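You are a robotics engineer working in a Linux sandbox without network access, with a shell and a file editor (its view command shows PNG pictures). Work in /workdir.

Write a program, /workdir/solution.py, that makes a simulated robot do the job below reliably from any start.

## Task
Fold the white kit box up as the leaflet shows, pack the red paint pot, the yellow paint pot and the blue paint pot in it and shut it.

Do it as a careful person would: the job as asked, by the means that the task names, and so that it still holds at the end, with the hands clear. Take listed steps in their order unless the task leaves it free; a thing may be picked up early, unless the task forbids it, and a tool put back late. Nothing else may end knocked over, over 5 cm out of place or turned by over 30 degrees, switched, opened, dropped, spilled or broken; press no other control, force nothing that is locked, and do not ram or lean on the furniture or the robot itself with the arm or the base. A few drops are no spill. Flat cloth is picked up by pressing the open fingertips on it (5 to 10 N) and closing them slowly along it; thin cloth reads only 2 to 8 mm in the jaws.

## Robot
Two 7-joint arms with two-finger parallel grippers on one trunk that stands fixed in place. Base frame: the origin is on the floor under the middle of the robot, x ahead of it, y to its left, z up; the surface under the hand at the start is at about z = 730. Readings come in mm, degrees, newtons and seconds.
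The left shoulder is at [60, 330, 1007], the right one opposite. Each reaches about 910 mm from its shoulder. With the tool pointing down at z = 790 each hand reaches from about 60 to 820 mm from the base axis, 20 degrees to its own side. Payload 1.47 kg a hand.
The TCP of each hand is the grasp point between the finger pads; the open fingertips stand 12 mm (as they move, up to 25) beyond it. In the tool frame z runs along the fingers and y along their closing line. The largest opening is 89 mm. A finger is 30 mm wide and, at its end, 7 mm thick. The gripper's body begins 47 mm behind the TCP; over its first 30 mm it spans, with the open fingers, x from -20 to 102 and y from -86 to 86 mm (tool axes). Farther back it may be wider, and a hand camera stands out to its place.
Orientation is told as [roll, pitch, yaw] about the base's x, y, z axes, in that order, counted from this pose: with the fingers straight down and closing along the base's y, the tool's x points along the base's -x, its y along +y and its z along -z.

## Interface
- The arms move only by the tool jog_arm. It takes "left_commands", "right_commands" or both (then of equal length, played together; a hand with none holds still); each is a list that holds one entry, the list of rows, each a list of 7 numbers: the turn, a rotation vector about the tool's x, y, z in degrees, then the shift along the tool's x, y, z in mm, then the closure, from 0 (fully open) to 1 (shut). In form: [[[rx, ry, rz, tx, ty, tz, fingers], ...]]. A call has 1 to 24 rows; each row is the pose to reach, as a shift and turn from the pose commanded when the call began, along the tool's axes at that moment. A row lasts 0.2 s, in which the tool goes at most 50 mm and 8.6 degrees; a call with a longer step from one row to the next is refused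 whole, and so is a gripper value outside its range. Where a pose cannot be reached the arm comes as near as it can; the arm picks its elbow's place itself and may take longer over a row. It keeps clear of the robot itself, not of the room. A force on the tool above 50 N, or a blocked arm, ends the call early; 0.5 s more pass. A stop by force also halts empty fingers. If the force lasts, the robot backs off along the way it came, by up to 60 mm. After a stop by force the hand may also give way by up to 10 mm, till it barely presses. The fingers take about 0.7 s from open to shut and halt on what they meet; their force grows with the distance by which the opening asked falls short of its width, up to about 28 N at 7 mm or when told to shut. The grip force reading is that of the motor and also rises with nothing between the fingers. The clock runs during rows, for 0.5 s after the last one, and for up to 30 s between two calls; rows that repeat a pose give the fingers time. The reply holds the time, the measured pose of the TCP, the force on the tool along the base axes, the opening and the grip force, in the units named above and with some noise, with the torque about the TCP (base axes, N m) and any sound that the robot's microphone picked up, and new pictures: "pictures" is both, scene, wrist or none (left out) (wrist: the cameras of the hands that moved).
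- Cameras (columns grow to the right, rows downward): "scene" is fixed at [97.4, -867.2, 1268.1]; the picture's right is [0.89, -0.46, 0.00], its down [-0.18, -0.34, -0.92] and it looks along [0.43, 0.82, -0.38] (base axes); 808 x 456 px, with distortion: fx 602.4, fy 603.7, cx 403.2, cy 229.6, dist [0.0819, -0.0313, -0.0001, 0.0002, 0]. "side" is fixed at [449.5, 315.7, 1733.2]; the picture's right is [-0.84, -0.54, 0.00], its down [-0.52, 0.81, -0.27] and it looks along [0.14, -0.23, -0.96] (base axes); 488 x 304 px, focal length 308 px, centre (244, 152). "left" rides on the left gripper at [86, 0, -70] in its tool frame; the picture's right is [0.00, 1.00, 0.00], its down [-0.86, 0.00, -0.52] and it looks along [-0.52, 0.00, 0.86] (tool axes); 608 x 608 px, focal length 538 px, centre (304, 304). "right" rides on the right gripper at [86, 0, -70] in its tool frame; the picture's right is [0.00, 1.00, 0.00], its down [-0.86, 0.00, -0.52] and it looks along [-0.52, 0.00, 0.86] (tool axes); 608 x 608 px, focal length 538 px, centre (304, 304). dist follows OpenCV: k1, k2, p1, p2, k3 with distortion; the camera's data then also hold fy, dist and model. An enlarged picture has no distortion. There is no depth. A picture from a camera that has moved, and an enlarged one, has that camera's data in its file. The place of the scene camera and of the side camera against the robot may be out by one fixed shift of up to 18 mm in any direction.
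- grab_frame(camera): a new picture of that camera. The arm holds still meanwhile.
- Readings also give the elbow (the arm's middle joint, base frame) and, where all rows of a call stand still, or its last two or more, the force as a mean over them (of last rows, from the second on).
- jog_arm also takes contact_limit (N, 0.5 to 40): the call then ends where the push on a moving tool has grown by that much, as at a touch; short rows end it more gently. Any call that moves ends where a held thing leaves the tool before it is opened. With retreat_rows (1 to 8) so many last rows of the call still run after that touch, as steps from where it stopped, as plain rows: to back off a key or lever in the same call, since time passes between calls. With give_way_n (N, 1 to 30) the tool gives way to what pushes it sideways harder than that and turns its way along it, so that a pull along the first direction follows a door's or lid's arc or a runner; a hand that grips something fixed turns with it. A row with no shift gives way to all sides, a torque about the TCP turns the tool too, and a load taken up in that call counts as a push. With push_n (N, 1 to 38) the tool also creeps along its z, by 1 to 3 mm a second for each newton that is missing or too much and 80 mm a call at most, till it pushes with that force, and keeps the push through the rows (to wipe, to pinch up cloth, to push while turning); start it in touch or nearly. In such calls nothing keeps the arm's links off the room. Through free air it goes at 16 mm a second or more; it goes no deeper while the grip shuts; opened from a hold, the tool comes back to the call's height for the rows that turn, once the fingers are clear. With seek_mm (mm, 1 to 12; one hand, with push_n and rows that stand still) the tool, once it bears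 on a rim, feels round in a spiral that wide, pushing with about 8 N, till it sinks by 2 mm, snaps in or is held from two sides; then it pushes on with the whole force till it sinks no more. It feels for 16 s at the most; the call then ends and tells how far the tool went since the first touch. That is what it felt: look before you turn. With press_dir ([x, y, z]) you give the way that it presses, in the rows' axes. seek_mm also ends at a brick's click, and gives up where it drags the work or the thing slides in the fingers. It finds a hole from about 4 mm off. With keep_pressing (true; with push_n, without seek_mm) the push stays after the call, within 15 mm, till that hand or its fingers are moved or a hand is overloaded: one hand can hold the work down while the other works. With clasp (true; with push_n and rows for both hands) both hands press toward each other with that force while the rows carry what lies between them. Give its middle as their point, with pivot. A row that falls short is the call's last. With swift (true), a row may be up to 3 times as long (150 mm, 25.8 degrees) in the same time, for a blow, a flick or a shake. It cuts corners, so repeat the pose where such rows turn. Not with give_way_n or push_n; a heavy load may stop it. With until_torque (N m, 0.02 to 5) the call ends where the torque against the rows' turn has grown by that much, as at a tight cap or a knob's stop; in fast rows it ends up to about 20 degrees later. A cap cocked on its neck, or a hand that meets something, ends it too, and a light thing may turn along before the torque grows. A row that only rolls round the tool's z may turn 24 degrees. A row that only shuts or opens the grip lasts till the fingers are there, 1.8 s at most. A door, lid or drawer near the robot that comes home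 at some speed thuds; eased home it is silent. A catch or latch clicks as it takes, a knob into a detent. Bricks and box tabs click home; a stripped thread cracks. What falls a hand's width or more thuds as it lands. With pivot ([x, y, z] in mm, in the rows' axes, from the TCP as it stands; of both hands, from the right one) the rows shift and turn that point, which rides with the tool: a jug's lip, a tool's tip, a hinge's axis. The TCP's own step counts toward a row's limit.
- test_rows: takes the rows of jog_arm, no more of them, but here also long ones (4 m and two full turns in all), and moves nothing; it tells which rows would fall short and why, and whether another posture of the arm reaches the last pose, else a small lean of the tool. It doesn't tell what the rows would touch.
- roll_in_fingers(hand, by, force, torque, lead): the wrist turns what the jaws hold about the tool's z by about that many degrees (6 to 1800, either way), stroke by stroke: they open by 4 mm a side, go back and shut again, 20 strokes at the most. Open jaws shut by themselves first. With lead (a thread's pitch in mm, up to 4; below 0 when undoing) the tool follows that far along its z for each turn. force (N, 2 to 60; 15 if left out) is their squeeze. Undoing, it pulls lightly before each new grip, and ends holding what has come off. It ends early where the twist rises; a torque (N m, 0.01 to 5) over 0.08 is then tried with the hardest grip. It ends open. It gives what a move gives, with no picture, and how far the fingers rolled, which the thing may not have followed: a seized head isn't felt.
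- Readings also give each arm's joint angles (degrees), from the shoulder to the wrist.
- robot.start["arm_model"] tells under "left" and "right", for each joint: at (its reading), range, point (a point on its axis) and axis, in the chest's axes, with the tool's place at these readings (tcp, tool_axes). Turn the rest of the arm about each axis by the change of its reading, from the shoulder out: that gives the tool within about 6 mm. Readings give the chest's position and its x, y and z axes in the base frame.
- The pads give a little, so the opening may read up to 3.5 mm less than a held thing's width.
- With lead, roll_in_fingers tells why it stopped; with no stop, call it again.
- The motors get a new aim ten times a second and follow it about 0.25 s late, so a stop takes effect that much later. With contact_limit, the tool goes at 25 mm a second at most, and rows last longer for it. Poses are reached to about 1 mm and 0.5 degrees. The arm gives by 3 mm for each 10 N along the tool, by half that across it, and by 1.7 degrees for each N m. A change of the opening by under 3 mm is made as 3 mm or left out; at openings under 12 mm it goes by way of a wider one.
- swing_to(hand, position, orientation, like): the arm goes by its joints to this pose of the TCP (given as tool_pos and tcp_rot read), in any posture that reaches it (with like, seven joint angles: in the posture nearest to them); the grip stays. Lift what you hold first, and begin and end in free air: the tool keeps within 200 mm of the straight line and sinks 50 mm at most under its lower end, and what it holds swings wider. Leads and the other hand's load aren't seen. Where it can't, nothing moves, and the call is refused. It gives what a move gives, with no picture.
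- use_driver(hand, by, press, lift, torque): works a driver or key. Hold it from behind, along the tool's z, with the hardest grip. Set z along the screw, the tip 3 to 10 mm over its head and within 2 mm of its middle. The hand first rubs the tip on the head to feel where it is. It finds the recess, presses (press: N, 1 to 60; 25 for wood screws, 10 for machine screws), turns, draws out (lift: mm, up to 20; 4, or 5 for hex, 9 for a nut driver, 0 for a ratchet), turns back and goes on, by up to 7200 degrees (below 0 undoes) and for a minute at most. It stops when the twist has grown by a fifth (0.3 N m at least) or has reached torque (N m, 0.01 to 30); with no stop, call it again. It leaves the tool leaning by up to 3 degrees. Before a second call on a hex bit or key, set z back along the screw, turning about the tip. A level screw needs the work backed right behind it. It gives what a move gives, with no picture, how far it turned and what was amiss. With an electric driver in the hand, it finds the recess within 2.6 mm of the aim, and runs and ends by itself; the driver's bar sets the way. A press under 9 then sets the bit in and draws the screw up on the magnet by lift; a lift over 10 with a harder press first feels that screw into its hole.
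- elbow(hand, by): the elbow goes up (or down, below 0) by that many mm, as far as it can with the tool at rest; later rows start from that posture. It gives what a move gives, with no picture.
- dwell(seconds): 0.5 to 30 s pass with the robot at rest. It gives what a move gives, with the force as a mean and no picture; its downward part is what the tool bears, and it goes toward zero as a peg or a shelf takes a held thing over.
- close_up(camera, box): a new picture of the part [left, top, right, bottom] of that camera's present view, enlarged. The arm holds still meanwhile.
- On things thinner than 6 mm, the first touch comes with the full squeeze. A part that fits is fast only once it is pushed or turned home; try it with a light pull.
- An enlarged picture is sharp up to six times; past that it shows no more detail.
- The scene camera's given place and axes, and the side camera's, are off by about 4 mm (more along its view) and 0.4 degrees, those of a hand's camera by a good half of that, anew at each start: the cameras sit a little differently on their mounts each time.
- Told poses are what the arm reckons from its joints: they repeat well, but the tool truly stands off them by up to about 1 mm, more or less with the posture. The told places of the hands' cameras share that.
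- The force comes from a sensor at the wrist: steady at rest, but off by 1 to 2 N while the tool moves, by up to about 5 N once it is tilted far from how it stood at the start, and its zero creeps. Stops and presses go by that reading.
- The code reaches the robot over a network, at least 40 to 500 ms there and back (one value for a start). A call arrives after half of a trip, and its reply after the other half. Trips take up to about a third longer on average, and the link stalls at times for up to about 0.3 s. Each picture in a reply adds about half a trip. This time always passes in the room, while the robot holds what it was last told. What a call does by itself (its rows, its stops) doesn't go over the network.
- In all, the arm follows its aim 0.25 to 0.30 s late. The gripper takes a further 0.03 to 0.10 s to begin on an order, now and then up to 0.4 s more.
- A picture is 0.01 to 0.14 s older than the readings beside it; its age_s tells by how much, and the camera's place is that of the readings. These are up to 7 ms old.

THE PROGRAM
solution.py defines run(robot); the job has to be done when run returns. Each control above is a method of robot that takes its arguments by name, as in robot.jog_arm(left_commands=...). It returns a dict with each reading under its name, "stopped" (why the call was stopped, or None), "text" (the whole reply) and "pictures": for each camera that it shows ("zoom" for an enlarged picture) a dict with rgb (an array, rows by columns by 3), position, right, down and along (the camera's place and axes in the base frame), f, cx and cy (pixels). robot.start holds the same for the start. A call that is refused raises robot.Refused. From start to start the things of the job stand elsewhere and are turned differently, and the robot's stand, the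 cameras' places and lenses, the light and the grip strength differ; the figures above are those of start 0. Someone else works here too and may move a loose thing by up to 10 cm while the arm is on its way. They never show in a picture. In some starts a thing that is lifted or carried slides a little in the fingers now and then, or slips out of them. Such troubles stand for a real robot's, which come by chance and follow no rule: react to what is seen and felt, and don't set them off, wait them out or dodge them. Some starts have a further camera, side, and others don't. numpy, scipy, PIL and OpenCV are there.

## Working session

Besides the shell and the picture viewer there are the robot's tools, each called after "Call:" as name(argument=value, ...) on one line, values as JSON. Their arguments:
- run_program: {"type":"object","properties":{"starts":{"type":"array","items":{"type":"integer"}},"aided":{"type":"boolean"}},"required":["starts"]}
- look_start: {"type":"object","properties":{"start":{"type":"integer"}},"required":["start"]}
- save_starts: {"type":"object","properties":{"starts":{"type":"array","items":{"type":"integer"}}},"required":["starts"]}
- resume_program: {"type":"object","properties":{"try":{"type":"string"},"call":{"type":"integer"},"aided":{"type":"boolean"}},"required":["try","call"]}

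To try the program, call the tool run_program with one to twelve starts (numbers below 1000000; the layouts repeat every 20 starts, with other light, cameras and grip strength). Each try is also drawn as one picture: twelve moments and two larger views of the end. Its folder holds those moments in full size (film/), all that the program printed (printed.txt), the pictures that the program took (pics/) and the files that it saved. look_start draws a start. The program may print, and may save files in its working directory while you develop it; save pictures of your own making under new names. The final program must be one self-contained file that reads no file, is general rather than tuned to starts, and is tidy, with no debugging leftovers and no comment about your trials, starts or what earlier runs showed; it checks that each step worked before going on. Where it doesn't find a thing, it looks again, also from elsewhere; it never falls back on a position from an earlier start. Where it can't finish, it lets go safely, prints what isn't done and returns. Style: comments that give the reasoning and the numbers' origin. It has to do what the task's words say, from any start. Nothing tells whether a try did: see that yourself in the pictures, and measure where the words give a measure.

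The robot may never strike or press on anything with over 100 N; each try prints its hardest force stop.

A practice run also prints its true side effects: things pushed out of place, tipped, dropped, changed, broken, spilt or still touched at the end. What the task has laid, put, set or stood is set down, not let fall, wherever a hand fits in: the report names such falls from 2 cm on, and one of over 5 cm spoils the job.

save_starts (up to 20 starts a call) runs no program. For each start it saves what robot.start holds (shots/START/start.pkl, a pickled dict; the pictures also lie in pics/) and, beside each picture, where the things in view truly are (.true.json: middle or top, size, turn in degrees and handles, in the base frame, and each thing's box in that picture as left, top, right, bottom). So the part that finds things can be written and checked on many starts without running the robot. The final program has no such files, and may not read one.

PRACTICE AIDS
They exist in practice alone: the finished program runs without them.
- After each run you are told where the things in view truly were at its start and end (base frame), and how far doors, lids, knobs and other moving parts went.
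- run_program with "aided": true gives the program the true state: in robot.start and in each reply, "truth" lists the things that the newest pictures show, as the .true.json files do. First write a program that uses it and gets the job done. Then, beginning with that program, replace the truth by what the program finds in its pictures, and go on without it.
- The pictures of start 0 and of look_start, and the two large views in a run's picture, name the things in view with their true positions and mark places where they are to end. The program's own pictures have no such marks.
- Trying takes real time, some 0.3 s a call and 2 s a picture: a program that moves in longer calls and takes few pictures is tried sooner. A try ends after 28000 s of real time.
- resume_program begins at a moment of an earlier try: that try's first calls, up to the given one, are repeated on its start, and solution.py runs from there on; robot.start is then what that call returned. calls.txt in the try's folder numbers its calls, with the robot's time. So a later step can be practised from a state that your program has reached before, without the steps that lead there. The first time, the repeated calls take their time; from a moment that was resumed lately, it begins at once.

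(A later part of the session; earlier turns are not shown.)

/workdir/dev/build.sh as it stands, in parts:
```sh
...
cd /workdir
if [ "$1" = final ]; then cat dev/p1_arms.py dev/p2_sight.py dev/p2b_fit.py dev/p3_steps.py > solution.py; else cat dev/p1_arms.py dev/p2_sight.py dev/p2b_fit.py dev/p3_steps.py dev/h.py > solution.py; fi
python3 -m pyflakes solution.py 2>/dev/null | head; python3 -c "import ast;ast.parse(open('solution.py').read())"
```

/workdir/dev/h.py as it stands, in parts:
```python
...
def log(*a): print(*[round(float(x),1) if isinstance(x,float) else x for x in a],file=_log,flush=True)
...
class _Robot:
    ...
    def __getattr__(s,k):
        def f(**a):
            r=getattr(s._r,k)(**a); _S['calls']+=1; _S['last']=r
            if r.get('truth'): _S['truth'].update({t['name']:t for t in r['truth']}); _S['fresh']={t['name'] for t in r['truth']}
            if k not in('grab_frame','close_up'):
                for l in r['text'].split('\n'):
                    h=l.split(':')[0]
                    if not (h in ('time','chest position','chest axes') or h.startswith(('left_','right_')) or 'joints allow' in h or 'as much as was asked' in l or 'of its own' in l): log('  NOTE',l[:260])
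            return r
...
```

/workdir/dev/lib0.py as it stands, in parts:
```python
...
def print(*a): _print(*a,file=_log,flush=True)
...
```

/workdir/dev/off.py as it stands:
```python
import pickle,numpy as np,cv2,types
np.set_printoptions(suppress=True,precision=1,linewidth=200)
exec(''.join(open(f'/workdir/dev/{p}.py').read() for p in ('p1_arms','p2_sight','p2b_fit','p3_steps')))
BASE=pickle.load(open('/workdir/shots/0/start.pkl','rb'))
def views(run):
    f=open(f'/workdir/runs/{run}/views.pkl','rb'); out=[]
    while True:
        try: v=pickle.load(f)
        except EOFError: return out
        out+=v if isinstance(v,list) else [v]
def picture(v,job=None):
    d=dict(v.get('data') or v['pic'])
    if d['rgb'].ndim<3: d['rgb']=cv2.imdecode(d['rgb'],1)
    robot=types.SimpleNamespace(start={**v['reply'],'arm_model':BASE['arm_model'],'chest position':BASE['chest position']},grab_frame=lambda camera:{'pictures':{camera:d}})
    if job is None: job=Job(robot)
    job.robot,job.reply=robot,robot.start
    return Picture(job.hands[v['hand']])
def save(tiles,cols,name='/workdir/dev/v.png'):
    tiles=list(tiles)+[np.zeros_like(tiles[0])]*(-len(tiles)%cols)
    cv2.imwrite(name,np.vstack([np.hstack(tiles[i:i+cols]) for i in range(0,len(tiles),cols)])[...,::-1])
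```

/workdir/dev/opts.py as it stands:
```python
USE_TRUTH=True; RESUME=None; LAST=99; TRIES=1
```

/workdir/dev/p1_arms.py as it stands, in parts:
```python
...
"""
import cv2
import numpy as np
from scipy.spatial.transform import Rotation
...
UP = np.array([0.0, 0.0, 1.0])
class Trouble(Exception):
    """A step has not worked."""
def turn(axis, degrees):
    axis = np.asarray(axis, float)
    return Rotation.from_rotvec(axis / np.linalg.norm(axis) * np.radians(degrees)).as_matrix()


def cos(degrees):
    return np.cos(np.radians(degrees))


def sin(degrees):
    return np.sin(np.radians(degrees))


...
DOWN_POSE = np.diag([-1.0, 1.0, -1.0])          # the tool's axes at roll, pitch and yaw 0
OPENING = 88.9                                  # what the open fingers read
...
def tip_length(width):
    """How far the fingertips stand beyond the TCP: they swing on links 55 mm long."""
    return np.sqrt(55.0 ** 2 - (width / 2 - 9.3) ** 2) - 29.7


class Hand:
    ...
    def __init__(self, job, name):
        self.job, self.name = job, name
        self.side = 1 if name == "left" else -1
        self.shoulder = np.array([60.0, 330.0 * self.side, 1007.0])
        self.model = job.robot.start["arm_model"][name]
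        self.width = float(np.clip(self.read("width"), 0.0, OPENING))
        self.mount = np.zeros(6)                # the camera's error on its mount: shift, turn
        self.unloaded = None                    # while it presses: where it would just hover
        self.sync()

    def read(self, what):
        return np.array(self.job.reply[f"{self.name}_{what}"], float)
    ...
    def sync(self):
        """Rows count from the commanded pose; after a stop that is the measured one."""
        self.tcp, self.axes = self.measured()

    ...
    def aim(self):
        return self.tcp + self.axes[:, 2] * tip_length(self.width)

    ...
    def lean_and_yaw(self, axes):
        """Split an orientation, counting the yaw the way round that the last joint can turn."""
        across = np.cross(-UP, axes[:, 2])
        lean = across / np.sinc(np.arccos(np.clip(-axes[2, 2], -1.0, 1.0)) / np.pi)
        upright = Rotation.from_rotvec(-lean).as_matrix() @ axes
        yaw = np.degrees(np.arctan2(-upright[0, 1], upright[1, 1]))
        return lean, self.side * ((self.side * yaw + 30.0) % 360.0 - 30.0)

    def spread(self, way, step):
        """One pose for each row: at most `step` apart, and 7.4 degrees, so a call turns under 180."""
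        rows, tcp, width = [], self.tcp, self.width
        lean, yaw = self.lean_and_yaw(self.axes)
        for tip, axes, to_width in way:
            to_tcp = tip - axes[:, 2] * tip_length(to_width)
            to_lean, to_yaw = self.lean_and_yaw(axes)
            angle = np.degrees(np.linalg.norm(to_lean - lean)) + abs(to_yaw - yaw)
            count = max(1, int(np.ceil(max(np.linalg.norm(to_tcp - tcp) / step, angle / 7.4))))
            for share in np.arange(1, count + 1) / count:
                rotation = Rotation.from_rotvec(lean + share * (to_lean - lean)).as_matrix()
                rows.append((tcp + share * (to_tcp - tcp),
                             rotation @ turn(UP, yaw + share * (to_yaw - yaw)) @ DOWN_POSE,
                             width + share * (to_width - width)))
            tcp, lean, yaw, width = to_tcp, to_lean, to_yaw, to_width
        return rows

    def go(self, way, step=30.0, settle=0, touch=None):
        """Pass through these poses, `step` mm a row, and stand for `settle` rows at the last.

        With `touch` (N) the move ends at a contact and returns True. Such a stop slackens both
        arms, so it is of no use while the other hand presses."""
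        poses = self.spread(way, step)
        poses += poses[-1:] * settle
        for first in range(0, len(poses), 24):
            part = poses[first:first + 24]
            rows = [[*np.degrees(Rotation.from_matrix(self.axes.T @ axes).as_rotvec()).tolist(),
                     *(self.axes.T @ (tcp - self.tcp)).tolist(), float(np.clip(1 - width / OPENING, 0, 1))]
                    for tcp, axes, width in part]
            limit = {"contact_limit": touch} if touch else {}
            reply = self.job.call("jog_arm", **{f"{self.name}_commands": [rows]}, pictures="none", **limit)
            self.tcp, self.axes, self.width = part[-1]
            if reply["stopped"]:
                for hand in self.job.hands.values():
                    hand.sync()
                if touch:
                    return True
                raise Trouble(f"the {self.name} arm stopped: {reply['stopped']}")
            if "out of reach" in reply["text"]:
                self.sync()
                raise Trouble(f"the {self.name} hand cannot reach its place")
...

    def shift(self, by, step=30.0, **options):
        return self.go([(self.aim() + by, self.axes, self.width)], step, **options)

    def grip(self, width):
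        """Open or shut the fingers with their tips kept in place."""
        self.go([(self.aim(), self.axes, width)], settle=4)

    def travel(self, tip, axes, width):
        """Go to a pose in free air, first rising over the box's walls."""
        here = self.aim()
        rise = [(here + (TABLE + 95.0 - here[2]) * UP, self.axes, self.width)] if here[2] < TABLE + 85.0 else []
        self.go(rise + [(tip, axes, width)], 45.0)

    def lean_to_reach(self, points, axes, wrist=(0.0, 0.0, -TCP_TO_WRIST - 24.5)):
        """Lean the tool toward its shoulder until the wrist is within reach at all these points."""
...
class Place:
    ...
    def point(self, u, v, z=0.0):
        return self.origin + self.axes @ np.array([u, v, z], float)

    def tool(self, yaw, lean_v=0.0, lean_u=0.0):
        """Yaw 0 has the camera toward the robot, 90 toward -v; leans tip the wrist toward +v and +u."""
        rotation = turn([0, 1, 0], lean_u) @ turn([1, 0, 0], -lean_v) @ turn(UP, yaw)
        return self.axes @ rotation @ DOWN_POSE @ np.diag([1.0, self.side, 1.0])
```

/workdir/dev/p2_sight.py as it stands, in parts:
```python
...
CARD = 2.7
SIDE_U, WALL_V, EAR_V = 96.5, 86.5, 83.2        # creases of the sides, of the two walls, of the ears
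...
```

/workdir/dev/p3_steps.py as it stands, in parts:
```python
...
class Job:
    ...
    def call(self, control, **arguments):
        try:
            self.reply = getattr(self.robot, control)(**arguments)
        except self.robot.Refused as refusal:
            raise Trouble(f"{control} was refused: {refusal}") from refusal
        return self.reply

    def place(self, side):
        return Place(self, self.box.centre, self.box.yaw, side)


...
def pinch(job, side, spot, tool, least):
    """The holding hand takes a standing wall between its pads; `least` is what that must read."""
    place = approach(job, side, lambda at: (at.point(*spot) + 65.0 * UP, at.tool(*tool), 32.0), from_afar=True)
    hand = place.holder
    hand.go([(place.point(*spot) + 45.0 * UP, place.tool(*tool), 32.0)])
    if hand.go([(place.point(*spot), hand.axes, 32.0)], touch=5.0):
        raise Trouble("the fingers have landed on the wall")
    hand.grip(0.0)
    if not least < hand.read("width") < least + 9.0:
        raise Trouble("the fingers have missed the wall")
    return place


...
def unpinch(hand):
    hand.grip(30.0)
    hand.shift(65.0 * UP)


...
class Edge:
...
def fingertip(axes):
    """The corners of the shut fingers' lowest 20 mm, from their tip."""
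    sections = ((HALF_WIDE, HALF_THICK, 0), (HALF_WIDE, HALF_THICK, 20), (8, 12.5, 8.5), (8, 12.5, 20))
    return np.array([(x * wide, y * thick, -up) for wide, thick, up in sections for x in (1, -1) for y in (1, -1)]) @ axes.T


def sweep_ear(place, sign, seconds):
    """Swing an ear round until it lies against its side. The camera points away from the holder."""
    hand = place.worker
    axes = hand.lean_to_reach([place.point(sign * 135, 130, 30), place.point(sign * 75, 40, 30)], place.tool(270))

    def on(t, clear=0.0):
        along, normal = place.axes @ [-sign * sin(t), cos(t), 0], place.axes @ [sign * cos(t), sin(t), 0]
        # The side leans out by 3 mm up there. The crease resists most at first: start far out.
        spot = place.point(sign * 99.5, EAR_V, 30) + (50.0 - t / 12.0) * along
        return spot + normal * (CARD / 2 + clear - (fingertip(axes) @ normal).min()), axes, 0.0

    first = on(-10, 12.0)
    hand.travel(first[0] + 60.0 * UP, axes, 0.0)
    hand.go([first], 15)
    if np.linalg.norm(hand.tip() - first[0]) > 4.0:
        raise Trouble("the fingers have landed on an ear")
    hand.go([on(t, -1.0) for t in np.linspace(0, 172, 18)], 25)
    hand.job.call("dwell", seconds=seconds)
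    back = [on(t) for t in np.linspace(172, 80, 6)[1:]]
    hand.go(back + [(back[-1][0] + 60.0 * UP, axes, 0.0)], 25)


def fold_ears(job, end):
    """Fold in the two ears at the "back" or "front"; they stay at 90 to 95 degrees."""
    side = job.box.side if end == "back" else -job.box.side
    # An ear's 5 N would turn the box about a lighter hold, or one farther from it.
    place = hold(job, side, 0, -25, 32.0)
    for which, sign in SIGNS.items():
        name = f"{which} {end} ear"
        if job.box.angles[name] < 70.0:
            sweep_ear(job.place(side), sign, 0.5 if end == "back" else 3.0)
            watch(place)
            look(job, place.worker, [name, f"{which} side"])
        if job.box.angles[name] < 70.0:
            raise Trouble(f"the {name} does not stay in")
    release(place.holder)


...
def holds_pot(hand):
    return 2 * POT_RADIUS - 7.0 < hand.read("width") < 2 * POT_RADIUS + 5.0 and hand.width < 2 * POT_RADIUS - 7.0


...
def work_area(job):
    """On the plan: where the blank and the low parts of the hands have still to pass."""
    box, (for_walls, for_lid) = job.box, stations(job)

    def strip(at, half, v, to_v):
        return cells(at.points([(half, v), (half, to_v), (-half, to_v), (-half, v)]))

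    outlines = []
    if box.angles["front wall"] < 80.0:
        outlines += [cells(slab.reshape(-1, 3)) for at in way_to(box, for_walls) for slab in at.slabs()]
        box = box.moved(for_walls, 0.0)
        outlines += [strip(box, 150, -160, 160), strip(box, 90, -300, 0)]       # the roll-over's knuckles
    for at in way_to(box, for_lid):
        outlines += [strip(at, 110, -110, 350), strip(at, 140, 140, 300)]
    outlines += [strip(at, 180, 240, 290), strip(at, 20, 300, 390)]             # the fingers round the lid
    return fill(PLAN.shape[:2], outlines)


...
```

Call:
run_program(starts=[6,8,16], aided=true)

```text
start 6: the program ran to its end; ended at 769 s after 383 calls; force stops 0; side effects: kit box lid is still touched; picture: runs/037_start6/film.png
truly, at the start (base frame, mm): white kit box middle [645.0, 262.0, 731.0], turned -5.0 degrees; red paint pot middle [518.0, -146.0, 744.0], turned -106.0 degrees; white kit box inside top [645.0, 264.0, 733.0], turned -5.0 degrees; yellow paint pot middle [766.0, 5.0, 744.0], turned 95.0 degrees; blue paint pot middle [657.0, -31.0, 744.0], turned 48.0 degrees; white kit box left side middle [522.0, 273.0, 731.0], turned to 0.0 degrees (shut 90.0, open 0.0); white kit box left front ear middle [513.0, 161.0, 731.0], turned to -0.0 degrees (shut 90.0, open 0.0); white kit box inner wall middle [630.0, 90.0, 731.0], turned to -0.0 degrees (shut 90.0, open 0.0); white kit box left back ear middle [533.0, 385.0, 731.0], turned to 0.0 degrees (shut 90.0, open 0.0); white kit box wall top middle [632.0, 120.0, 731.0], turned to -0.0 degrees (shut 90.0, open 0.0); white kit box front wall middle [635.0, 149.0, 731.0], turned to -0.0 degrees (shut 90.0, open 0.0); white kit box left lid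 wing middle [553.0, 496.0, 731.0], turned to 0.0 degrees (shut 90.0, open 0.0)
truly, at the end (base frame, mm): white kit box middle [566.0, 30.0, 731.0], turned 1.0 degrees; red paint pot middle [609.0, 60.0, 747.0], turned -114.0 degrees; white kit box inside top [566.0, 32.0, 733.0], turned 1.0 degrees; yellow paint pot middle [514.0, 58.0, 747.0], turned 86.0 degrees; blue paint pot middle [563.0, 8.0, 747.0], turned 39.0 degrees; white kit box front wall middle [567.0, -57.0, 758.0], turned to 89.7 degrees (shut 90.0, open 0.0); white kit box wall top middle [567.0, -53.0, 785.0], turned to 75.4 degrees (shut 90.0, open 0.0); white kit box inner wall middle [567.0, -50.0, 760.0], turned to 103.6 degrees (shut 90.0, open 0.0); white kit box back wall middle [565.0, 118.0, 758.0], turned to 87.7 degrees (shut 90.0, open 0.0); white kit box lid flap middle [567.0, -45.0, 758.0], turned to 86.0 degrees (shut 90.0, open 0.0); white kit box lid middle [566.0, 37.0, 782.0], turned to 93.8 degrees (shut 90.0, open 0.0); white kit box right front ear middle [634.0, -52.0, 758.0], turned to 89.6 degrees (shut 90.0, open 0.0); white kit box left back ear middle [497.0, 113.0, 758.0], turned to 89.7 degrees (shut 90.0, open 0.0); white kit box left front ear middle [500.0, -54.0, 758.0], turned to 89.6 degrees (shut 90.0, open 0.0); white kit box right back ear middle [632.0, 114.0, 758.0], turned to 89.7 degrees (shut 90.0, open 0.0); white kit box left lid wing middle [476.0, 33.0, 762.0], turned to 95.9 degrees (shut 90.0, open 0.0)
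truly, parts that move: white kit box left side turns from 90 (shut) to 0 (open) degrees: 0 at the start, 0 to 144.5 on the way, 88.6 at the end; white kit box left front ear turns from 90 (shut) to 0 (open) degrees: -0 at the start, -22.9 to 162.7 on the way, 89.6 at the end; white kit box inner wall turns from 90 (shut) to 0 (open) degrees: -0 at the start, -0 to 122.7 on the way, 103.6 at the end; white kit box left back ear turns from 90 (shut) to 0 (open) degrees: 0 at the start, -22.9 to 167.4 on the way, 89.7 at the end; white kit box wall top turns from 90 (shut) to 0 (open) degrees: -0 at the start, -0 to 81.3 on the way, 75.4 at the end; white kit box front wall turns from 90 (shut) to 0 (open) degrees: -0 at the start, -0.1 to 90.7 on the way, 89.7 at the end; white kit box left lid wing turns from 90 (shut) to 0 (open) degrees: 0 at the start, -0.1 to 167.9 on the way, 95.9 at the end; white kit box back wall turns from 90 (shut) to 0 (open) degrees: -0 at the start, -0.1 to 90.5 on the way, 87.7 at the end
Could not shut the lid: the left arm stopped: stopped in row 3 (left hand): the held thing left the tool; the commanded pose is now the measured one.

start 8: the program ran to its end; ended at 235 s after 113 calls; force stops 0; side effects: kit box is still touched; picture: runs/037_start8/film.png
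truly, at the start (base frame, mm): white kit box middle [495.0, 72.0, 731.0], turned -3.0 degrees; red paint pot middle [639.0, -172.0, 744.0], turned -26.0 degrees; white kit box inside top [495.0, 74.0, 733.0], turned -3.0 degrees; yellow paint pot middle [330.0, -146.0, 744.0], turned 1.0 degrees; blue paint pot middle [493.0, -189.0, 744.0], turned 90.0 degrees; white kit box left back ear middle [377.0, 190.0, 731.0], turned to 0.0 degrees (shut 90.0, open 0.0); white kit box back wall middle [500.0, 186.0, 731.0], turned to -0.0 degrees (shut 90.0, open 0.0); white kit box left side middle [372.0, 78.0, 731.0], turned to 0.0 degrees (shut 90.0, open 0.0); white kit box left lid wing middle [392.0, 302.0, 731.0], turned to 0.0 degrees (shut 90.0, open 0.0); white kit box lid middle [504.0, 293.0, 731.0], turned to 0.0 degrees (shut 90.0, open 0.0); white kit box right back ear middle [623.0, 179.0, 731.0], turned to 0.0 degrees (shut 90.0, open 0.0); white kit box right side middle [618.0, 67.0, 731.0], turned to -0.0 degrees (shut 90.0, open 0.0); white kit box left front ear middle [367.0, -35.0, 731.0], turned to -0.0 degrees (shut 90.0, open 0.0); white kit box front wall middle [490.0, -41.0, 731.0], turned to -0.0 degrees (shut 90.0, open 0.0); white kit box right lid wing middle [617.0, 292.0, 731.0], turned to 0.0 degrees (shut 90.0, open 0.0); kit box leaflet middle [741.0, 105.0, 863.0], turned -91.0 degrees
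truly, at the end (base frame, mm): white kit box middle [459.0, 166.0, 731.0], turned -11.0 degrees; red paint pot middle [639.0, -172.0, 744.0], turned -26.0 degrees; white kit box inside top [459.0, 167.0, 733.0], turned -11.0 degrees; yellow paint pot middle [330.0, -146.0, 744.0], turned 1.0 degrees; blue paint pot middle [493.0, -189.0, 744.0], turned 90.0 degrees; white kit box left side middle [362.0, 184.0, 758.0], turned to 85.8 degrees (shut 90.0, open 0.0); white kit box front wall middle [438.0, 54.0, 732.0], turned to 0.8 degrees (shut 90.0, open 0.0); white kit box right side middle [557.0, 147.0, 758.0], turned to 82.8 degrees (shut 90.0, open 0.0); white kit box wall top middle [432.0, 25.0, 732.0], turned to 0.2 degrees (shut 90.0, open 0.0); white kit box left front ear middle [336.0, 75.0, 758.0], turned to -10.0 degrees (shut 90.0, open 0.0); white kit box back wall middle [480.0, 277.0, 731.0], turned to 0.1 degrees (shut 90.0, open 0.0); white kit box right front ear middle [536.0, 36.0, 758.0], turned to -0.5 degrees (shut 90.0, open 0.0); white kit box left back ear middle [390.0, 293.0, 758.0], turned to 12.8 degrees (shut 90.0, open 0.0); white kit box inner wall middle [427.0, -4.0, 733.0], turned to -0.0 degrees (shut 90.0, open 0.0); white kit box right back ear middle [578.0, 257.0, 758.0], turned to -0.6 degrees (shut 90.0, open 0.0); white kit box lid middle [501.0, 383.0, 732.0], turned to -0.1 degrees (shut 90.0, open 0.0)
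truly, parts that move: white kit box left back ear turns from 90 (shut) to 0 (open) degrees: 0 at the start, -24.1 to 28 on the way, 12.8 at the end; white kit box back wall turns from 90 (shut) to 0 (open) degrees: -0 at the start, -1.6 to 0.1 on the way, 0.1 at the end; white kit box left side turns from 90 (shut) to 0 (open) degrees: 0 at the start, 0 to 144.9 on the way, 85.8 at the end; white kit box left lid wing turns from 90 (shut) to 0 (open) degrees: 0 at the start, 0 to 0.3 on the way, 0.3 at the end; white kit box lid turns from 90 (shut) to 0 (open) degrees: 0 at the start, -0.1 to 0 on the way, -0.1 at the end; white kit box right back ear turns from 90 (shut) to 0 (open) degrees: 0 at the start, -12.1 to 0.1 on the way, -0.6 at the end; white kit box right side turns from 90 (shut) to 0 (open) degrees: -0 at the start, -0 to 140.5 on the way, 82.8 at the end; white kit box left front ear turns from 90 (shut) to 0 (open) degrees: -0 at the start, -24.2 to -0 on the way, -10 at the end
Could not fold in the back ears: the near back ear does not stay in.

start 16: the program ran to its end; ended at 447 s after 208 calls; force stops 0; side effects: kit box is still touched; kit box front is still touched; kit box inner is still touched; picture: runs/037_start16/film.png
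truly, at the start (base frame, mm): white kit box middle [511.0, 281.0, 731.0], turned 168.0 degrees; red paint pot middle [507.0, -151.0, 744.0], turned 13.0 degrees; white kit box inside top [510.0, 279.0, 733.0], turned 168.0 degrees; yellow paint pot middle [613.0, -135.0, 744.0], turned -135.0 degrees; blue paint pot middle [705.0, -179.0, 744.0], turned -50.0 degrees; white kit box right back ear middle [367.0, 196.0, 731.0], turned to 0.0 degrees (shut 90.0, open 0.0); white kit box right side middle [390.0, 306.0, 731.0], turned to 0.0 degrees (shut 90.0, open 0.0); white kit box lid flap middle [444.0, -37.0, 731.0], turned to 0.0 degrees (shut 90.0, open 0.0); white kit box back wall middle [487.0, 170.0, 731.0], turned to -0.0 degrees (shut 90.0, open 0.0); white kit box right lid wing middle [354.0, 84.0, 731.0], turned to 0.0 degrees (shut 90.0, open 0.0); white kit box right front ear middle [414.0, 416.0, 731.0], turned to -0.0 degrees (shut 90.0, open 0.0); white kit box lid middle [465.0, 64.0, 731.0], turned to -0.0 degrees (shut 90.0, open 0.0); white kit box front wall middle [534.0, 391.0, 731.0], turned to -0.0 degrees (shut 90.0, open 0.0); white kit box wall top middle [540.0, 421.0, 731.0], turned to -0.0 degrees (shut 90.0, open 0.0); white kit box left back ear middle [608.0, 145.0, 731.0], turned to 0.0 degrees (shut 90.0, open 0.0); white kit box left side middle [631.0, 255.0, 731.0], turned to 0.0 degrees (shut 90.0, open 0.0)
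truly, at the end (base frame, mm): white kit box middle [467.0, 192.0, 731.0], turned -178.0 degrees; red paint pot middle [546.0, -215.0, 744.0], turned 6.0 degrees; white kit box inside top [467.0, 190.0, 733.0], turned -178.0 degrees; yellow paint pot middle [639.0, -234.0, 744.0], turned -145.0 degrees; blue paint pot middle [705.0, -179.0, 744.0], turned -50.0 degrees; white kit box wall top middle [464.0, 276.0, 787.0], turned to 36.1 degrees (shut 90.0, open 0.0); white kit box inner wall middle [464.0, 265.0, 766.0], turned to 122.8 degrees (shut 90.0, open 0.0); white kit box front wall middle [464.0, 278.0, 758.0], turned to 90.3 degrees (shut 90.0, open 0.0); white kit box left front ear middle [532.0, 278.0, 760.0], turned to 89.8 degrees (shut 90.0, open 0.0); white kit box back wall middle [471.0, 79.0, 732.0], turned to 0.3 degrees (shut 90.0, open 0.0); white kit box right back ear middle [401.0, 106.0, 760.0], turned to 89.5 degrees (shut 90.0, open 0.0); white kit box left back ear middle [539.0, 110.0, 760.0], turned to 87.7 degrees (shut 90.0, open 0.0); white kit box right front ear middle [395.0, 273.0, 760.0], turned to 89.8 degrees (shut 90.0, open 0.0); white kit box left side middle [565.0, 196.0, 758.0], turned to 86.9 degrees (shut 90.0, open 0.0); white kit box right side middle [369.0, 188.0, 758.0], turned to 86.9 degrees (shut 90.0, open 0.0); white kit box lid middle [475.0, -29.0, 732.0], turned to -0.3 degrees (shut 90.0, open 0.0)
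truly, parts that move: white kit box right back ear turns from 90 (shut) to 0 (open) degrees: 0 at the start, -21.5 to 165.9 on the way, 89.5 at the end; white kit box right side turns from 90 (shut) to 0 (open) degrees: 0 at the start, 0 to 143.9 on the way, 86.9 at the end; white kit box lid flap turns from 90 (shut) to 0 (open) degrees: 0 at the start, 0 to 0 on the way, 0 at the end; white kit box back wall turns from 90 (shut) to 0 (open) degrees: -0 at the start, -0 to 0.3 on the way, 0.3 at the end; white kit box right lid wing turns from 90 (shut) to 0 (open) degrees: 0 at the start, 0 to 0.1 on the way, 0.1 at the end; white kit box right front ear turns from 90 (shut) to 0 (open) degrees: -0 at the start, -21.5 to 162.7 on the way, 89.8 at the end; white kit box lid turns from 90 (shut) to 0 (open) degrees: -0 at the start, -0.3 to -0 on the way, -0.3 at the end; white kit box front wall turns from 90 (shut) to 0 (open) degrees: -0 at the start, -0.1 to 90.7 on the way, 90.3 at the end
Could not fold and lock the front wall: the left arm stopped: stopped in row 5 (left hand): the held thing left the tool; the commanded pose is now the measured one.
```

```bash
cd /workdir; tail -22 runs/037_start6/log.txt | cut -c1-170; echo; tail -22 runs/037_start8/log.txt | cut -c1-170; echo; tail -16 runs/037_start16/log.txt | cut -c1-170; grep -h "CLOSE\|NOTE" runs/037_*/log.txt | cut -c1-170
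```

```text
 363 r unpinch<raise_lid [-15.4 -83.1  30.5] F [ 0.3 -1.   0.7] w 30.4 q [126  29 136] 
 364 r unpinch<raise_lid [-15.8 -83.2  95.6] F [ 0.4 -1.3  0.7] w 30.4 q [129  25 123] 
 365 l watch<raise_lid [ -0.3 355.1 284. ] F [ 0.7 -0.2 -0.4] w 88.8 q [  93   96 -124] 
LOOK 366 (568.0,30.0,1.0) NS=89 FS=89 NBE=90 FBE=88 NFE=90 FFE=90 FW=90 WT=75 IW=104 BW=36 LID=12 NW=96 FWG=97 LF=53 0.0s
 367 r approach<shut_lid [  -0.6 -140.8  110.3] F [ 0.  -1.2  0.2] w 39.7 q [118  38  20] 
LOOK 368 (568.0,30.0,1.0) NS=89 FS=89 NBE=90 FBE=88 NFE=90 FFE=90 FW=90 WT=75 IW=104 BW=36 LID=13 NW=96 FWG=97 LF=53 0.0s
 369 r shut_lid<f [  -0.4 -104.8   25.2] F [ 0.  -1.6  0.3] w 39.7 q [116  29  18] 
 370 l shut_lid<f [ -0.9 343.4 108.6] F [ 0.8 -0.1  0.1] w 62.4 q [113  62 -41] 
 372 l shut_lid<f [ 0.1 61.2 63.5] F [ 0.6 -0.4  2.4] w 62.7 q [117  37 -21] 
 373 r shut_lid<f [  -0.3 -105.7   94.5] F [ 0.1 -1.5  0.3] w 39.2 q [118  33  21] 
 374 r shut_lid<f [ -0.5 -98.4  82.4] F [ 0.8 -2.9  1. ] w 39.2 q [118  31  21] 
 375 r shut_lid<f [ -1.3 -91.4  69.8] F [ 0.7 -3.9  1.4] w 39.2 q [117  30  22] 
 376 r shut_lid<f [ -1.6 -82.1  65.4] F [ 0.  -4.4  1.5] w 39.7 q [117  29  22] 
 377 r shut_lid<f [ -1.7 -84.6  43.5] F [ 0.7 -4.1  1.4] w 40.0 q [116  28  20] 
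 378 l shut_lid<f [-0.1 60.8 57. ] F [-0.1  3.1  3. ] w 62.7 q [116  34  -3] 
 379 r shut_lid<f [  -2.1 -103.8   42.7] F [ 0.  -1.5  0.2] w 39.2 q [117  29  18] 
 380 r shut_lid<f [  -0.3 -104.8   25.6] F [ 0.  -1.5  0.3] w 39.2 q [116  29  18] 
 381 l shut_lid<f [-0.9 57.8 49.1] F [ 1.3 -0.8  8.5] w 63.2 q [112  37  14] 
  NOTE stopped in row 3 (left hand): the held thing left the tool; the commanded pose is now the measured one
 383 l shut_lid<f [-2.8 61.  50.3] F [ 2.1 -0.8  2.7] w 62.4 q [112  38  14] 
TROUBLE the left arm stopped: stopped in row 3 (left hand): the held thing left the tool; the commanded pose is now the measured one
FAILED shut the lid

 91 l sweep<fold_flap [80.8 37.9 29.4] F [4.  0.5 8.3] w 0.0 q [ 132   31 -166] 
 93 l sweep<fold_flap [143.3  38.7  95.1] F [-0.5 -0.1 -0.3] w 0.0 q [ 115   46 -168] 
 94 l watch<fold_flap [  0.3 140.9 280.9] F [ 1.7  1.1 -0.4] w 88.3 q [ 126   81 -118] 
LOOK 95 (430.0,190.0,0.5) NS=86 FS=83 NBE=-10 NFE=-10 0.0s
 96 r unpress<release [-30.2 -55.6  18.4] F [-0.3 -0.8 -0.6] w 0.0 q [122  12  -8] 
 97 r release<fold_flap [-29.9 -56.4  93.3] F [ 0.1 -0.7 -0.4] w 0.0 q [124  20   7] 
STEP 6 fold in the back ears call 97 t 198.7
 98 r approach<hold [  0.5 -34.6  86. ] F [ 0.2 -0.3  0.1] w 0.0 q [116  22   8] 
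LOOK 99 (429.0,189.0,0.5) NS=86 FS=83 NBE=-10 NFE=-10 0.0s
 100 r hold<fold_ears [  0.2 -24.9  11. ] F [-0.1 -0.6 -0.2] w 0.0 q [113  14  -1] 
 101 r press<hold [  0.7 -24.5   5.2] F [-1.  -1.2  2.3] w 0.0 q [112  14  -2] 
 102 r press<hold [  0.7 -24.2   4.2] F [ 1.5  1.5 28.7] w 0.0 q [113  11  -9] 
 103 r press<hold [  0.7 -24.2   4.1] F [-1.1 -1.5 33.1] w 0.0 q [113  12  -9] 
LOOK 104 (429.0,190.0,0.5) NS=86 FS=83 NBE=-10 NFE=-10 0.0s
 106 l sweep_ear<fold_ears [-134.2  127.8   87.9] F [0.  0.1 0.1] w 0.0 q [171  53  70] 
 107 l sweep_ear<fold_ears [-133.4  127.4   28.1] F [ 0.  -0.1  0.5] w 0.0 q [174  32  71] 
 108 l sweep_ear<fold_ears [-86.3  52.   26. ] F [-12.    5.4   0.8] w 0.0 q [163  28  92] 
 110 l sweep_ear<fold_ears [-58.6 107.   88.9] F [0.1 0.  0. ] w 0.0 q [158  44  78] 
 112 l watch<fold_ears [  1.1 141.4 280.8] F [ 1.6  1.3 -0.5] w 88.8 q [ 127   81 -117] 
LOOK 113 (459.0,166.0,-10.7) NS=86 FS=83 NBE=13 NFE=-10 FW=1 0.0s
TROUBLE the near back ear does not stay in
FAILED fold in the back ears

 196 l feel_floor<prise_front [  -0.2 -174.8    7.4] F [-0.3 -0.4 -0.4] w 0.0 q [141  30 -75] 
 197 l feel_floor<prise_front [  -0.  -175.4    2.7] F [-4.4  0.1  8.1] w 0.0 q [140  30 -74] 
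 198 l feel_floor<prise_front [   0.5 -222.     7.1] F [-0.3 -0.4 -0.2] w 0.0 q [140  30 -82] 
 199 l load<prise_front [   0.2 -221.4    0.2] F [-2.2 -0.3  3.5] w 0.0 q [139  29 -80] 
 200 l load<prise_front [   1.1 -213.1    0.2] F [-0.4  3.7  4.6] w 0.0 q [140  29 -79] 
 201 l load<prise_front [   1.1 -213.1    0.2] F [-0.4  8.9  3.8] w 0.0 q [140  29 -78] 
 202 l prise_front<fold_front [  -0.3 -184.9   47.7] F [ 0.1  8.3 10. ] w 0.0 q [141  34 -84] 
 203 l prise_front<fold_front [   0.5 -226.7   59.3] F [-0.3 -0.4 -0.1] w 0.0 q [139  37 -92] 
 204 l roll_over<fold_front [  35.5 -214.7    5.4] F [-0.1 -0.4 -0.1] w 0.0 q [121  49 -41] 
 205 l roll_over<fold_front [  35.  -179.4   15.7] F [-0.1  1.7 -0.6] w 0.0 q [125  46 -39] 
 206 l roll_over<fold_front [ 35.4 -71.7  64.7] F [-0.9  2.1  2.9] w 39.6 q [132  43 -33] 
 207 l roll_over<fold_front [ 34.7 -75.4  24.9] F [-0.1 -7.5  0.1] w 28.1 q [134  32  17] 
  NOTE stopped in row 5 (left hand): the held thing left the tool; the commanded pose is now the measured one
 208 l press_tabs_home<fold_front [ 35.6 -80.6  30.8] F [-0.7 -0.7  1.5] w 20.1 q [156 -16  36] 
TROUBLE the left arm stopped: stopped in row 5 (left hand): the held thing left the tool; the commanded pose is now the measured one
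FAILED fold and lock the front wall
  NOTE stopped in row 5 (left hand): the held thing left the tool; the commanded pose is now the measured one
  NOTE heard: click, click
  NOTE stopped in row 3 (left hand): the held thing left the tool; the commanded pose is now the measured one
```

View /workdir/runs/037_start6/film.png

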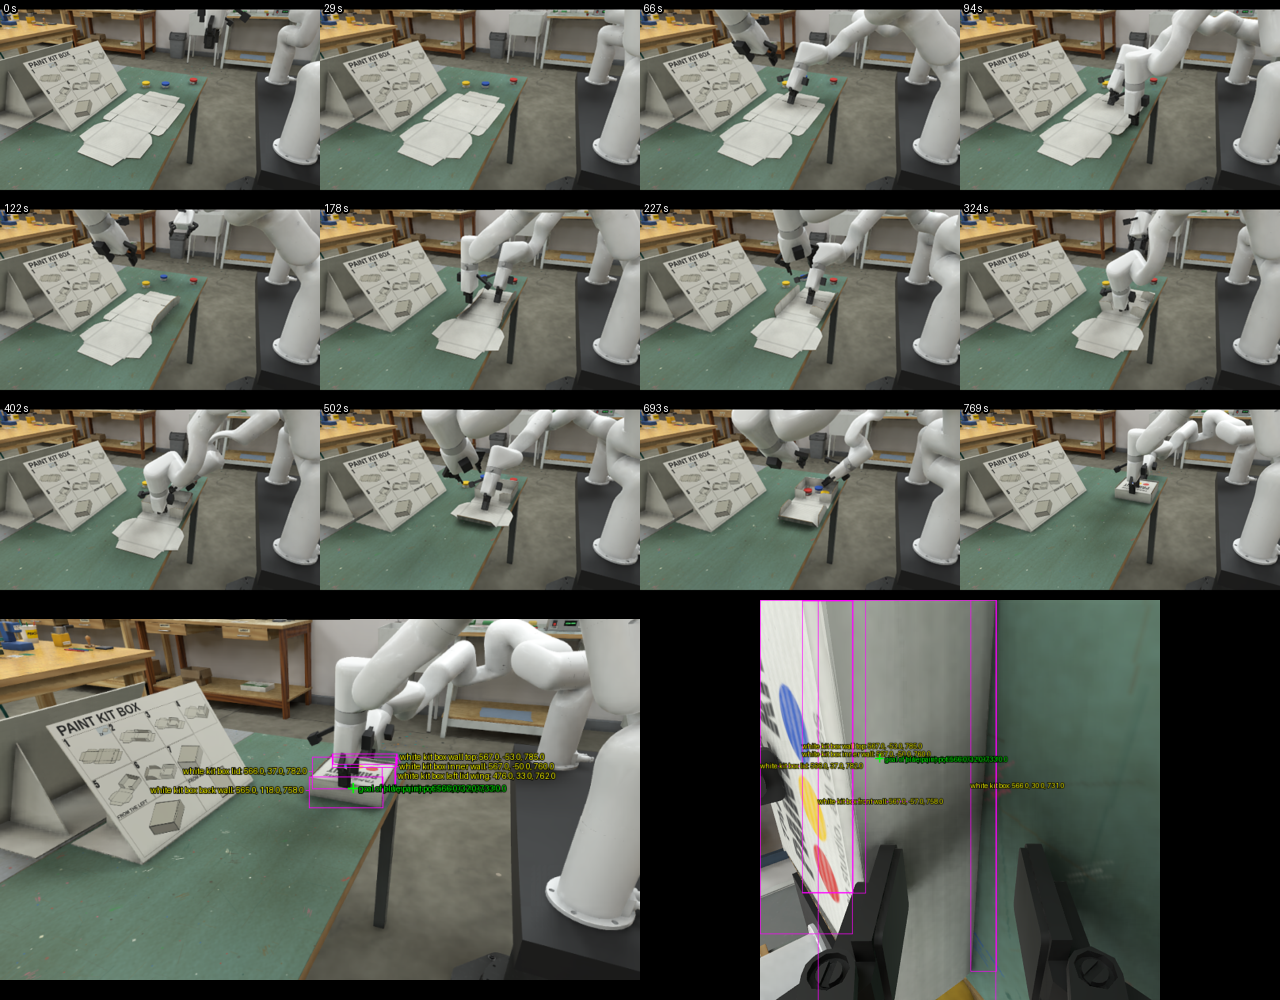

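```bash
cd /workdir && ls -l --time-style=full-iso runs/037_start*/{log.txt,state2.pkl,state6.pkl,film.png} runs/036_start*/{log.txt,state2.pkl,film.png} | awk '{print $7,$9}'; grep -E "STEP|LOOK" runs/037_start6/log.txt | cut -c1-150
```

```text
00:00:00.000000000 runs/036_start13/film.png
17:09:25.076209172 runs/036_start13/log.txt
17:01:37.985987454 runs/036_start13/state2.pkl
00:00:00.000000000 runs/036_start16/film.png
17:10:50.468212293 runs/036_start16/log.txt
17:01:40.561074670 runs/036_start16/state2.pkl
00:00:00.000000000 runs/036_start6/film.png
17:16:35.661485668 runs/036_start6/log.txt
17:01:41.428990409 runs/036_start6/state2.pkl
00:00:00.000000000 runs/036_start8/film.png
17:09:24.951233651 runs/036_start8/log.txt
17:01:39.241112619 runs/036_start8/state2.pkl
00:00:00.000000000 runs/037_start16/film.png
17:37:23.619912694 runs/037_start16/log.txt
17:23:19.066475874 runs/037_start16/state2.pkl
17:29:51.737203259 runs/037_start16/state6.pkl
00:00:00.000000000 runs/037_start6/film.png
17:49:24.929077481 runs/037_start6/log.txt
17:23:14.093828950 runs/037_start6/state2.pkl
17:29:11.050764524 runs/037_start6/state6.pkl
00:00:00.000000000 runs/037_start8/film.png
17:31:00.352256513 runs/037_start8/log.txt
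17:23:19.731899764 runs/037_start8/state2.pkl
17:29:46.678321610 runs/037_start8/state6.pkl
STEP 0 bring the arms up call 0 t 0.0
STEP 1 find the things call 2 t 4.0
STEP 2 clear the way call 19 t 29.4
STEP 3 fold up the near side call 37 t 55.9
LOOK 40 (645.0,262.0,-5.1)  0.0s
LOOK 45 (645.0,262.0,-5.1)  0.0s
LOOK 64 (645.0,262.0,-5.6) NS=85 NBE=-9 NFE=-9 0.0s
STEP 4 draw the blank near call 66 t 118.5
LOOK 69 (644.0,261.0,-5.6) NS=85 NBE=-9 NFE=-9 0.0s
LOOK 77 (566.0,190.0,-0.3) NS=85 NBE=-9 NFE=-9 0.0s
STEP 5 fold up the far side call 77 t 136.9
LOOK 80 (566.0,190.0,-0.3) NS=85 NBE=-9 NFE=-9 0.0s
LOOK 84 (566.0,190.0,-0.3) NS=85 NBE=-9 NFE=-9 0.0s
LOOK 102 (565.0,191.0,0.5) NS=85 FS=83 NBE=-9 NFE=-9 0.0s
STEP 6 fold in the back ears call 104 t 197.0
LOOK 106 (565.0,190.0,0.8) NS=85 FS=83 NBE=-9 NFE=-9 0.0s
LOOK 110 (565.0,190.0,0.8) NS=85 FS=83 NBE=-9 NFE=-9 0.0s
LOOK 119 (568.0,188.0,-0.5) NS=71 FS=83 NBE=90 NFE=-9 0.0s
LOOK 128 (566.0,188.0,-0.0) NS=71 FS=70 NBE=90 FBE=88 NFE=-9 FW=1 0.0s
STEP 7 fold in the front ears call 130 t 256.2
LOOK 133 (565.0,188.0,-0.0) NS=71 FS=70 NBE=90 FBE=88 NFE=-9 FW=1 0.0s
LOOK 137 (565.0,188.0,-0.3) NS=71 FS=70 NBE=90 FBE=88 NFE=-9 FW=1 0.0s
LOOK 146 (565.0,188.0,-0.0) NS=72 FS=70 NBE=90 FBE=87 NFE=94 0.0s
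LOOK 155 (565.0,188.0,-0.0) NS=72 FS=73 NBE=90 FBE=87 NFE=94 FFE=94 0.0s
STEP 8 clear the way call 157 t 329.7
STEP 9 fold and lock the front wall call 161 t 335.4
LOOK 164 (564.0,188.0,-0.0) NS=72 FS=73 NBE=90 FBE=87 NFE=94 FFE=94 0.0s
LOOK 168 (564.0,188.0,-0.3) NS=72 FS=73 NBE=90 FBE=87 NFE=94 FFE=94 0.0s
LOOK 178 (564.0,188.0,-0.0) NS=86 FS=84 NBE=90 FBE=87 NFE=94 FFE=94 0.0s
LOOK 204 (563.0,187.0,-0.3) NS=89 FS=89 NBE=90 FBE=87 NFE=90 FFE=90 FW=90 WT=80 IW=100 0.0s
STEP 10 bring the lid within reach call 206 t 426.7
LOOK 209 (563.0,187.0,-0.3) NS=89 FS=89 NBE=90 FBE=87 NFE=90 FFE=90 FW=90 WT=80 IW=100 0.0s
LOOK 217 (568.0,31.0,0.3) NS=89 FS=89 NBE=90 FBE=87 NFE=90 FFE=90 FW=90 WT=78 IW=101 0.0s
STEP 11 fold up the lid's flap call 217 t 450.4
LOOK 219 (568.0,31.0,0.0) NS=89 FS=89 NBE=90 FBE=87 NFE=90 FFE=90 FW=90 WT=78 IW=101 0.0s
LOOK 223 (568.0,31.0,0.0) NS=89 FS=89 NBE=90 FBE=87 NFE=90 FFE=90 FW=90 WT=78 IW=101 0.0s
LOOK 244 (568.0,30.0,0.0) NS=89 FS=89 NBE=90 FBE=87 NFE=90 FFE=90 FW=90 WT=78 IW=101 LF=53 0.0s
STEP 12 fold up the far wing call 246 t 508.4
LOOK 248 (567.0,30.0,0.0) NS=89 FS=89 NBE=90 FBE=87 NFE=90 FFE=90 FW=90 WT=78 IW=101 LF=53 0.0s
LOOK 253 (567.0,31.0,0.0) NS=89 FS=89 NBE=90 FBE=87 NFE=90 FFE=90 FW=90 WT=78 IW=101 LF=53 0.0s
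LOOK 273 (569.0,32.0,1.0) NS=89 FS=89 NBE=90 FBE=87 NFE=90 FFE=90 FW=90 WT=78 IW=101 FWG=97 LF=53 0.0s
STEP 13 fold up the near wing call 275 t 560.8
LOOK 277 (569.0,31.0,1.0) NS=89 FS=89 NBE=90 FBE=87 NFE=90 FFE=90 FW=90 WT=78 IW=101 FWG=97 LF=53 0.0s
LOOK 282 (569.0,31.0,1.0) NS=89 FS=89 NBE=90 FBE=87 NFE=90 FFE=90 FW=90 WT=78 IW=101 FWG=97 LF=53 0.0s
LOOK 300 (569.0,31.0,1.0) NS=89 FS=89 NBE=90 FBE=87 NFE=90 FFE=90 FW=90 WT=78 IW=101 NW=96 FWG=97 LF=53 0.0s
STEP 14 pack the red pot call 302 t 611.9
LOOK 311 (567.0,30.0,1.0) NS=89 FS=89 NBE=90 FBE=87 NFE=90 FFE=90 FW=90 WT=78 IW=101 NW=96 FWG=97 LF=53 0.0s
STEP 15 pack the yellow pot call 318 t 639.1
LOOK 326 (567.0,30.0,1.0) NS=89 FS=89 NBE=90 FBE=87 NFE=90 FFE=90 FW=90 WT=78 IW=101 NW=96 FWG=97 LF=53 0.0s
STEP 16 pack the blue pot call 333 t 659.6
LOOK 341 (567.0,30.0,1.0) NS=89 FS=89 NBE=90 FBE=87 NFE=90 FFE=90 FW=90 WT=78 IW=101 NW=96 FWG=97 LF=53 0.0s
STEP 17 shut the lid call 348 t 680.9
LOOK 351 (567.0,30.0,1.0) NS=89 FS=89 NBE=90 FBE=87 NFE=90 FFE=90 FW=90 WT=78 IW=101 NW=96 FWG=97 LF=53 0.0s
LOOK 366 (568.0,30.0,1.0) NS=89 FS=89 NBE=90 FBE=88 NFE=90 FFE=90 FW=90 WT=75 IW=104 BW=36 LID=12 NW=96 FWG=97 LF=53 0.0s
LOOK 368 (568.0,30.0,1.0) NS=89 FS=89 NBE=90 FBE=88 NFE=90 FFE=90 FW=90 WT=75 IW=104 BW=36 LID=13 NW=96 FWG=97 LF=53 0.0s
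```

```bash
cd /workdir && python3 - <<'E'
s=open('dev/p1_arms.py').read()
old=s[s.index('    def spread(self'):s.index('    def shift(self')]
new='''    def spread(self, way, step):
        """One pose for each row: at most `step` apart, and 7.4 degrees, so a call turns under 180."""
        rows, tcp, width = [], self.tcp, self.width
        lean, yaw = self.lean_and_yaw(self.axes)
        for tip, axes, to_width in way:
            to_tcp = tip - axes[:, 2] * tip_length(to_width)
            to_lean, to_yaw = self.lean_and_yaw(axes)
            angle = np.degrees(np.linalg.norm(to_lean - lean)) + abs(to_yaw - yaw)
            count = max(1, int(np.ceil(max(np.linalg.norm(to_tcp - tcp) / step, angle / 7.4))))
            for share in np.arange(1, count + 1) / count:
                rotation = Rotation.from_rotvec(lean + share * (to_lean - lean)).as_matrix()
                rows.append((tcp + share * (to_tcp - tcp),
                             rotation @ turn(UP, yaw + share * (to_yaw - yaw)) @ DOWN_POSE,
                             width + share * (to_width - width)))
            tcp, lean, yaw, width = to_tcp, to_lean, to_yaw, to_width
        return rows

    def go(self, way, step=30.0, settle=0, touch=None):
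        """Pass through these poses, `step` mm a row, and stand for `settle` rows at the last.

        With `touch` (N) the move ends at a contact and returns True. Any stop slackens both arms,
        so that is of no use while the other hand presses."""
        poses = self.spread(way, step)
        poses += poses[-1:] * settle
        while poses:
            part, poses = poses[:24], poses[24:]
            rows = [[*np.degrees(Rotation.from_matrix(self.axes.T @ axes).as_rotvec()).tolist(),
                     *(self.axes.T @ (tcp - self.tcp)).tolist(), float(np.clip(1 - width / OPENING, 0, 1))]
                    for tcp, axes, width in part]
            limit = {"contact_limit": touch} if touch else {}
            reply = self.job.call("jog_arm", **{f"{self.name}_commands": [rows]}, pictures="none", **limit)
            self.tcp, self.axes, self.width = part[-1]
            if reply["stopped"]:
                other = self.job.hands["right" if self.side > 0 else "left"]
                pressing = other.aim(), other.axes, other.width
                self.sync()
                other.sync()
                if "left the tool" not in reply["stopped"]:
                    if touch:
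                        return True
                    raise Trouble(f"the {self.name} arm stopped: {reply['stopped']}")
                if self.carrying:
                    raise Trouble(f"what the {self.name} hand held has slipped from it")
                # Card that springs away from half-open fingers counts as lost too: that is no harm.
                if other.unloaded is not None:
                    other.go([pressing], 8.0, settle=1)
                rest = part[int(re.search(r"row (\\d+)", reply["stopped"])[1]) - 1:] + poses
                self.width = rest[0][2]
                poses = self.spread([(tcp + axes[:, 2] * tip_length(width), axes, width) for tcp, axes, width in rest], step)
            elif "out of reach" in reply["text"]:
                self.sync()
                raise Trouble(f"the {self.name} hand cannot reach its place")
        return False

'''
s=s.replace(old,new)
s=s.replace("import cv2\n","import re\n\nimport cv2\n")
s=s.replace('''        self.sync()

    def read(''','''        self.carrying = False
        self.sync()

    def read(''')
s=s.replace('''    def grip(self, width):
        """Open or shut the fingers with their tips kept in place."""
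        self.go([(self.aim(), self.axes, width)], settle=4)
''','''    def grip(self, width, to_carry=False):
        """Open or shut the fingers with their tips kept in place."""
        self.carrying = False
        self.go([(self.aim(), self.axes, width)], settle=4)
        self.carrying = to_carry
''')
open('dev/p1_arms.py','w').write(s)
s=open('dev/p3_steps.py').read()
s=s.replace('''    hand.grip(0.0)
    if not least <''','''    hand.grip(0.0, to_carry=True)
    if not least <''')
s=s.replace('''    hand.grip(30.0)
    if not holds_pot(hand):''','''    hand.grip(30.0, to_carry=True)
    if not holds_pot(hand):''')
old=s[s.index('def sweep_ear('):s.index('def fold_ears(')]
new='''def sweep_ear(place, sign, seconds):
    """Swing an ear round until it lies against its side.

    The fingers lean away from the holder and push low down: a push near the top would tip the
    side inward and wedge the ear's lower corner on the card."""
    hand = place.worker
    axes = hand.lean_to_reach([place.point(sign * 145, 130, 13), place.point(sign * 75, 40, 13)], place.tool(270, 20))

    def on(t, clear=0.0):
        along, normal = place.axes @ [-sign * sin(t), cos(t), 0], place.axes @ [sign * cos(t), sin(t), 0]
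        # The crease resists most at first, so the fingers begin far out on the ear.
        spot = place.point(sign * (SIDE_U + 1.5), EAR_V, 13) + (46.0 - t / 20.0) * along
        return spot + normal * (CARD / 2 + clear - (fingertip(axes) @ normal).min()), axes, 0.0

    first = on(-10, 20.0)                       # the ear may be bent back, and its side lean out
    hand.travel(first[0] + 75.0 * UP, axes, 0.0)
    hand.go([first], 20)
    if np.linalg.norm(hand.tip() - first[0]) > 4.0:
        raise Trouble("the fingers have landed on an ear")
    hand.go([on(t, -1.0) for t in np.linspace(0, 172, 18)], 25)
    hand.job.call("dwell", seconds=seconds)
    back = [on(t) for t in np.linspace(172, 80, 6)[1:]]
    hand.go(back + [(back[-1][0] + 75.0 * UP, axes, 0.0)], 25)


'''
s=s.replace(old,new).replace("strip(box, 150, -160, 160)","strip(box, 160, -160, 160)")
open('dev/p3_steps.py','w').write(s)
s=open('dev/h.py').read()
s=s.replace("""'of its own' in l): log('  NOTE',l[:260])""","""'of its own' in l): log('  NOTE',l[:200],*([r['left_wrist_force'],r['right_wrist_force']] if l.startswith('stopped') else []))""")
open('dev/h.py','w').write(s)
E
cat > dev/t2.py <<'E'
from off import *
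import sys
V=views(sys.argv[1]); want=[int(a) for a in sys.argv[2].split(',')]
T=[]
for v in V:
    if v['call'] in want:
        p=picture(v); im=p.rgb.astype(np.uint8).copy(); im[p.seen==0]=(im[p.seen==0]*0.6+[60,0,0]).astype(np.uint8)
        cv2.putText(im,f"{v['call']} {v['hand']} {v['who']}",(5,15),0,0.5,(255,255,0),1); T.append(im)
save(T,3)
E
cd dev; python3 -c "
from off import *
for v in views('037_start6'): print(v['call'],v['hand'][0],v['who'],v['bent'],end=' | ')"; python3 t2.py 037_start6 45,64,77,102,119,128
```

```text
4 l overlook<survey [] | 6 r overlook<survey [] | 8 l calibrate<survey [] | 10 l calibrate<survey [] | 12 l overlook<calibrate [] | 14 r calibrate<survey [] | 16 r calibrate<survey [] | 18 r overlook<calibrate [] | 19 r overlook<find_pots [] | 20 l overlook<clear_way [] | 21 r overlook<find_pots [] | 23 r pick_pot<clear_way [] | 35 l overlook<clear_way [] | 37 r overlook<find_pots [] | 40 l look<look [] | 45 l look<look [] | 64 l look<look ['near side'] | 69 r look<look [] | 77 r look<look [] | 80 l look<look [] | 84 l look<look [] | 102 l look<look ['far side'] | 106 l look<look [] | 110 l look<look [] | 119 l look<look ['near back ear', 'near side'] | 128 l look<look ['far back ear', 'far side'] | 133 r look<look [] | 137 r look<look [] | 146 r look<look ['near front ear', 'near side'] | 155 r look<look ['far front ear', 'far side'] | 159 l overlook<clear_way [] | 161 r overlook<find_pots [] | 164 r look<look [] | 168 r look<look [] | 178 r look<look ['near side', 'far side'] | 204 r look<look ['front wall', 'near side', 'far side'] | 209 l look<look [] | 217 l look<look [] | 219 l look<look [] | 223 l look<look [] | 244 l look<look ['flap'] | 248 l look<look [] | 253 l look<look [] | 273 l look<look ['far wing'] | 277 l look<look [] | 282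 l look<look [] | 300 l look<look ['near wing'] | 305 r pick_pot<pack [] | 311 l look<look [] | 318 r pack<f [] | 320 r pick_pot<pack [] | 326 l look<look [] | 333 r pack<f [] | 335 r pick_pot<pack [] | 341 l look<look [] | 348 r pack<f [] | 351 l look<look [] | 366 l look<look ['back wall', 'lid'] | 368 l look<look [] | 
```

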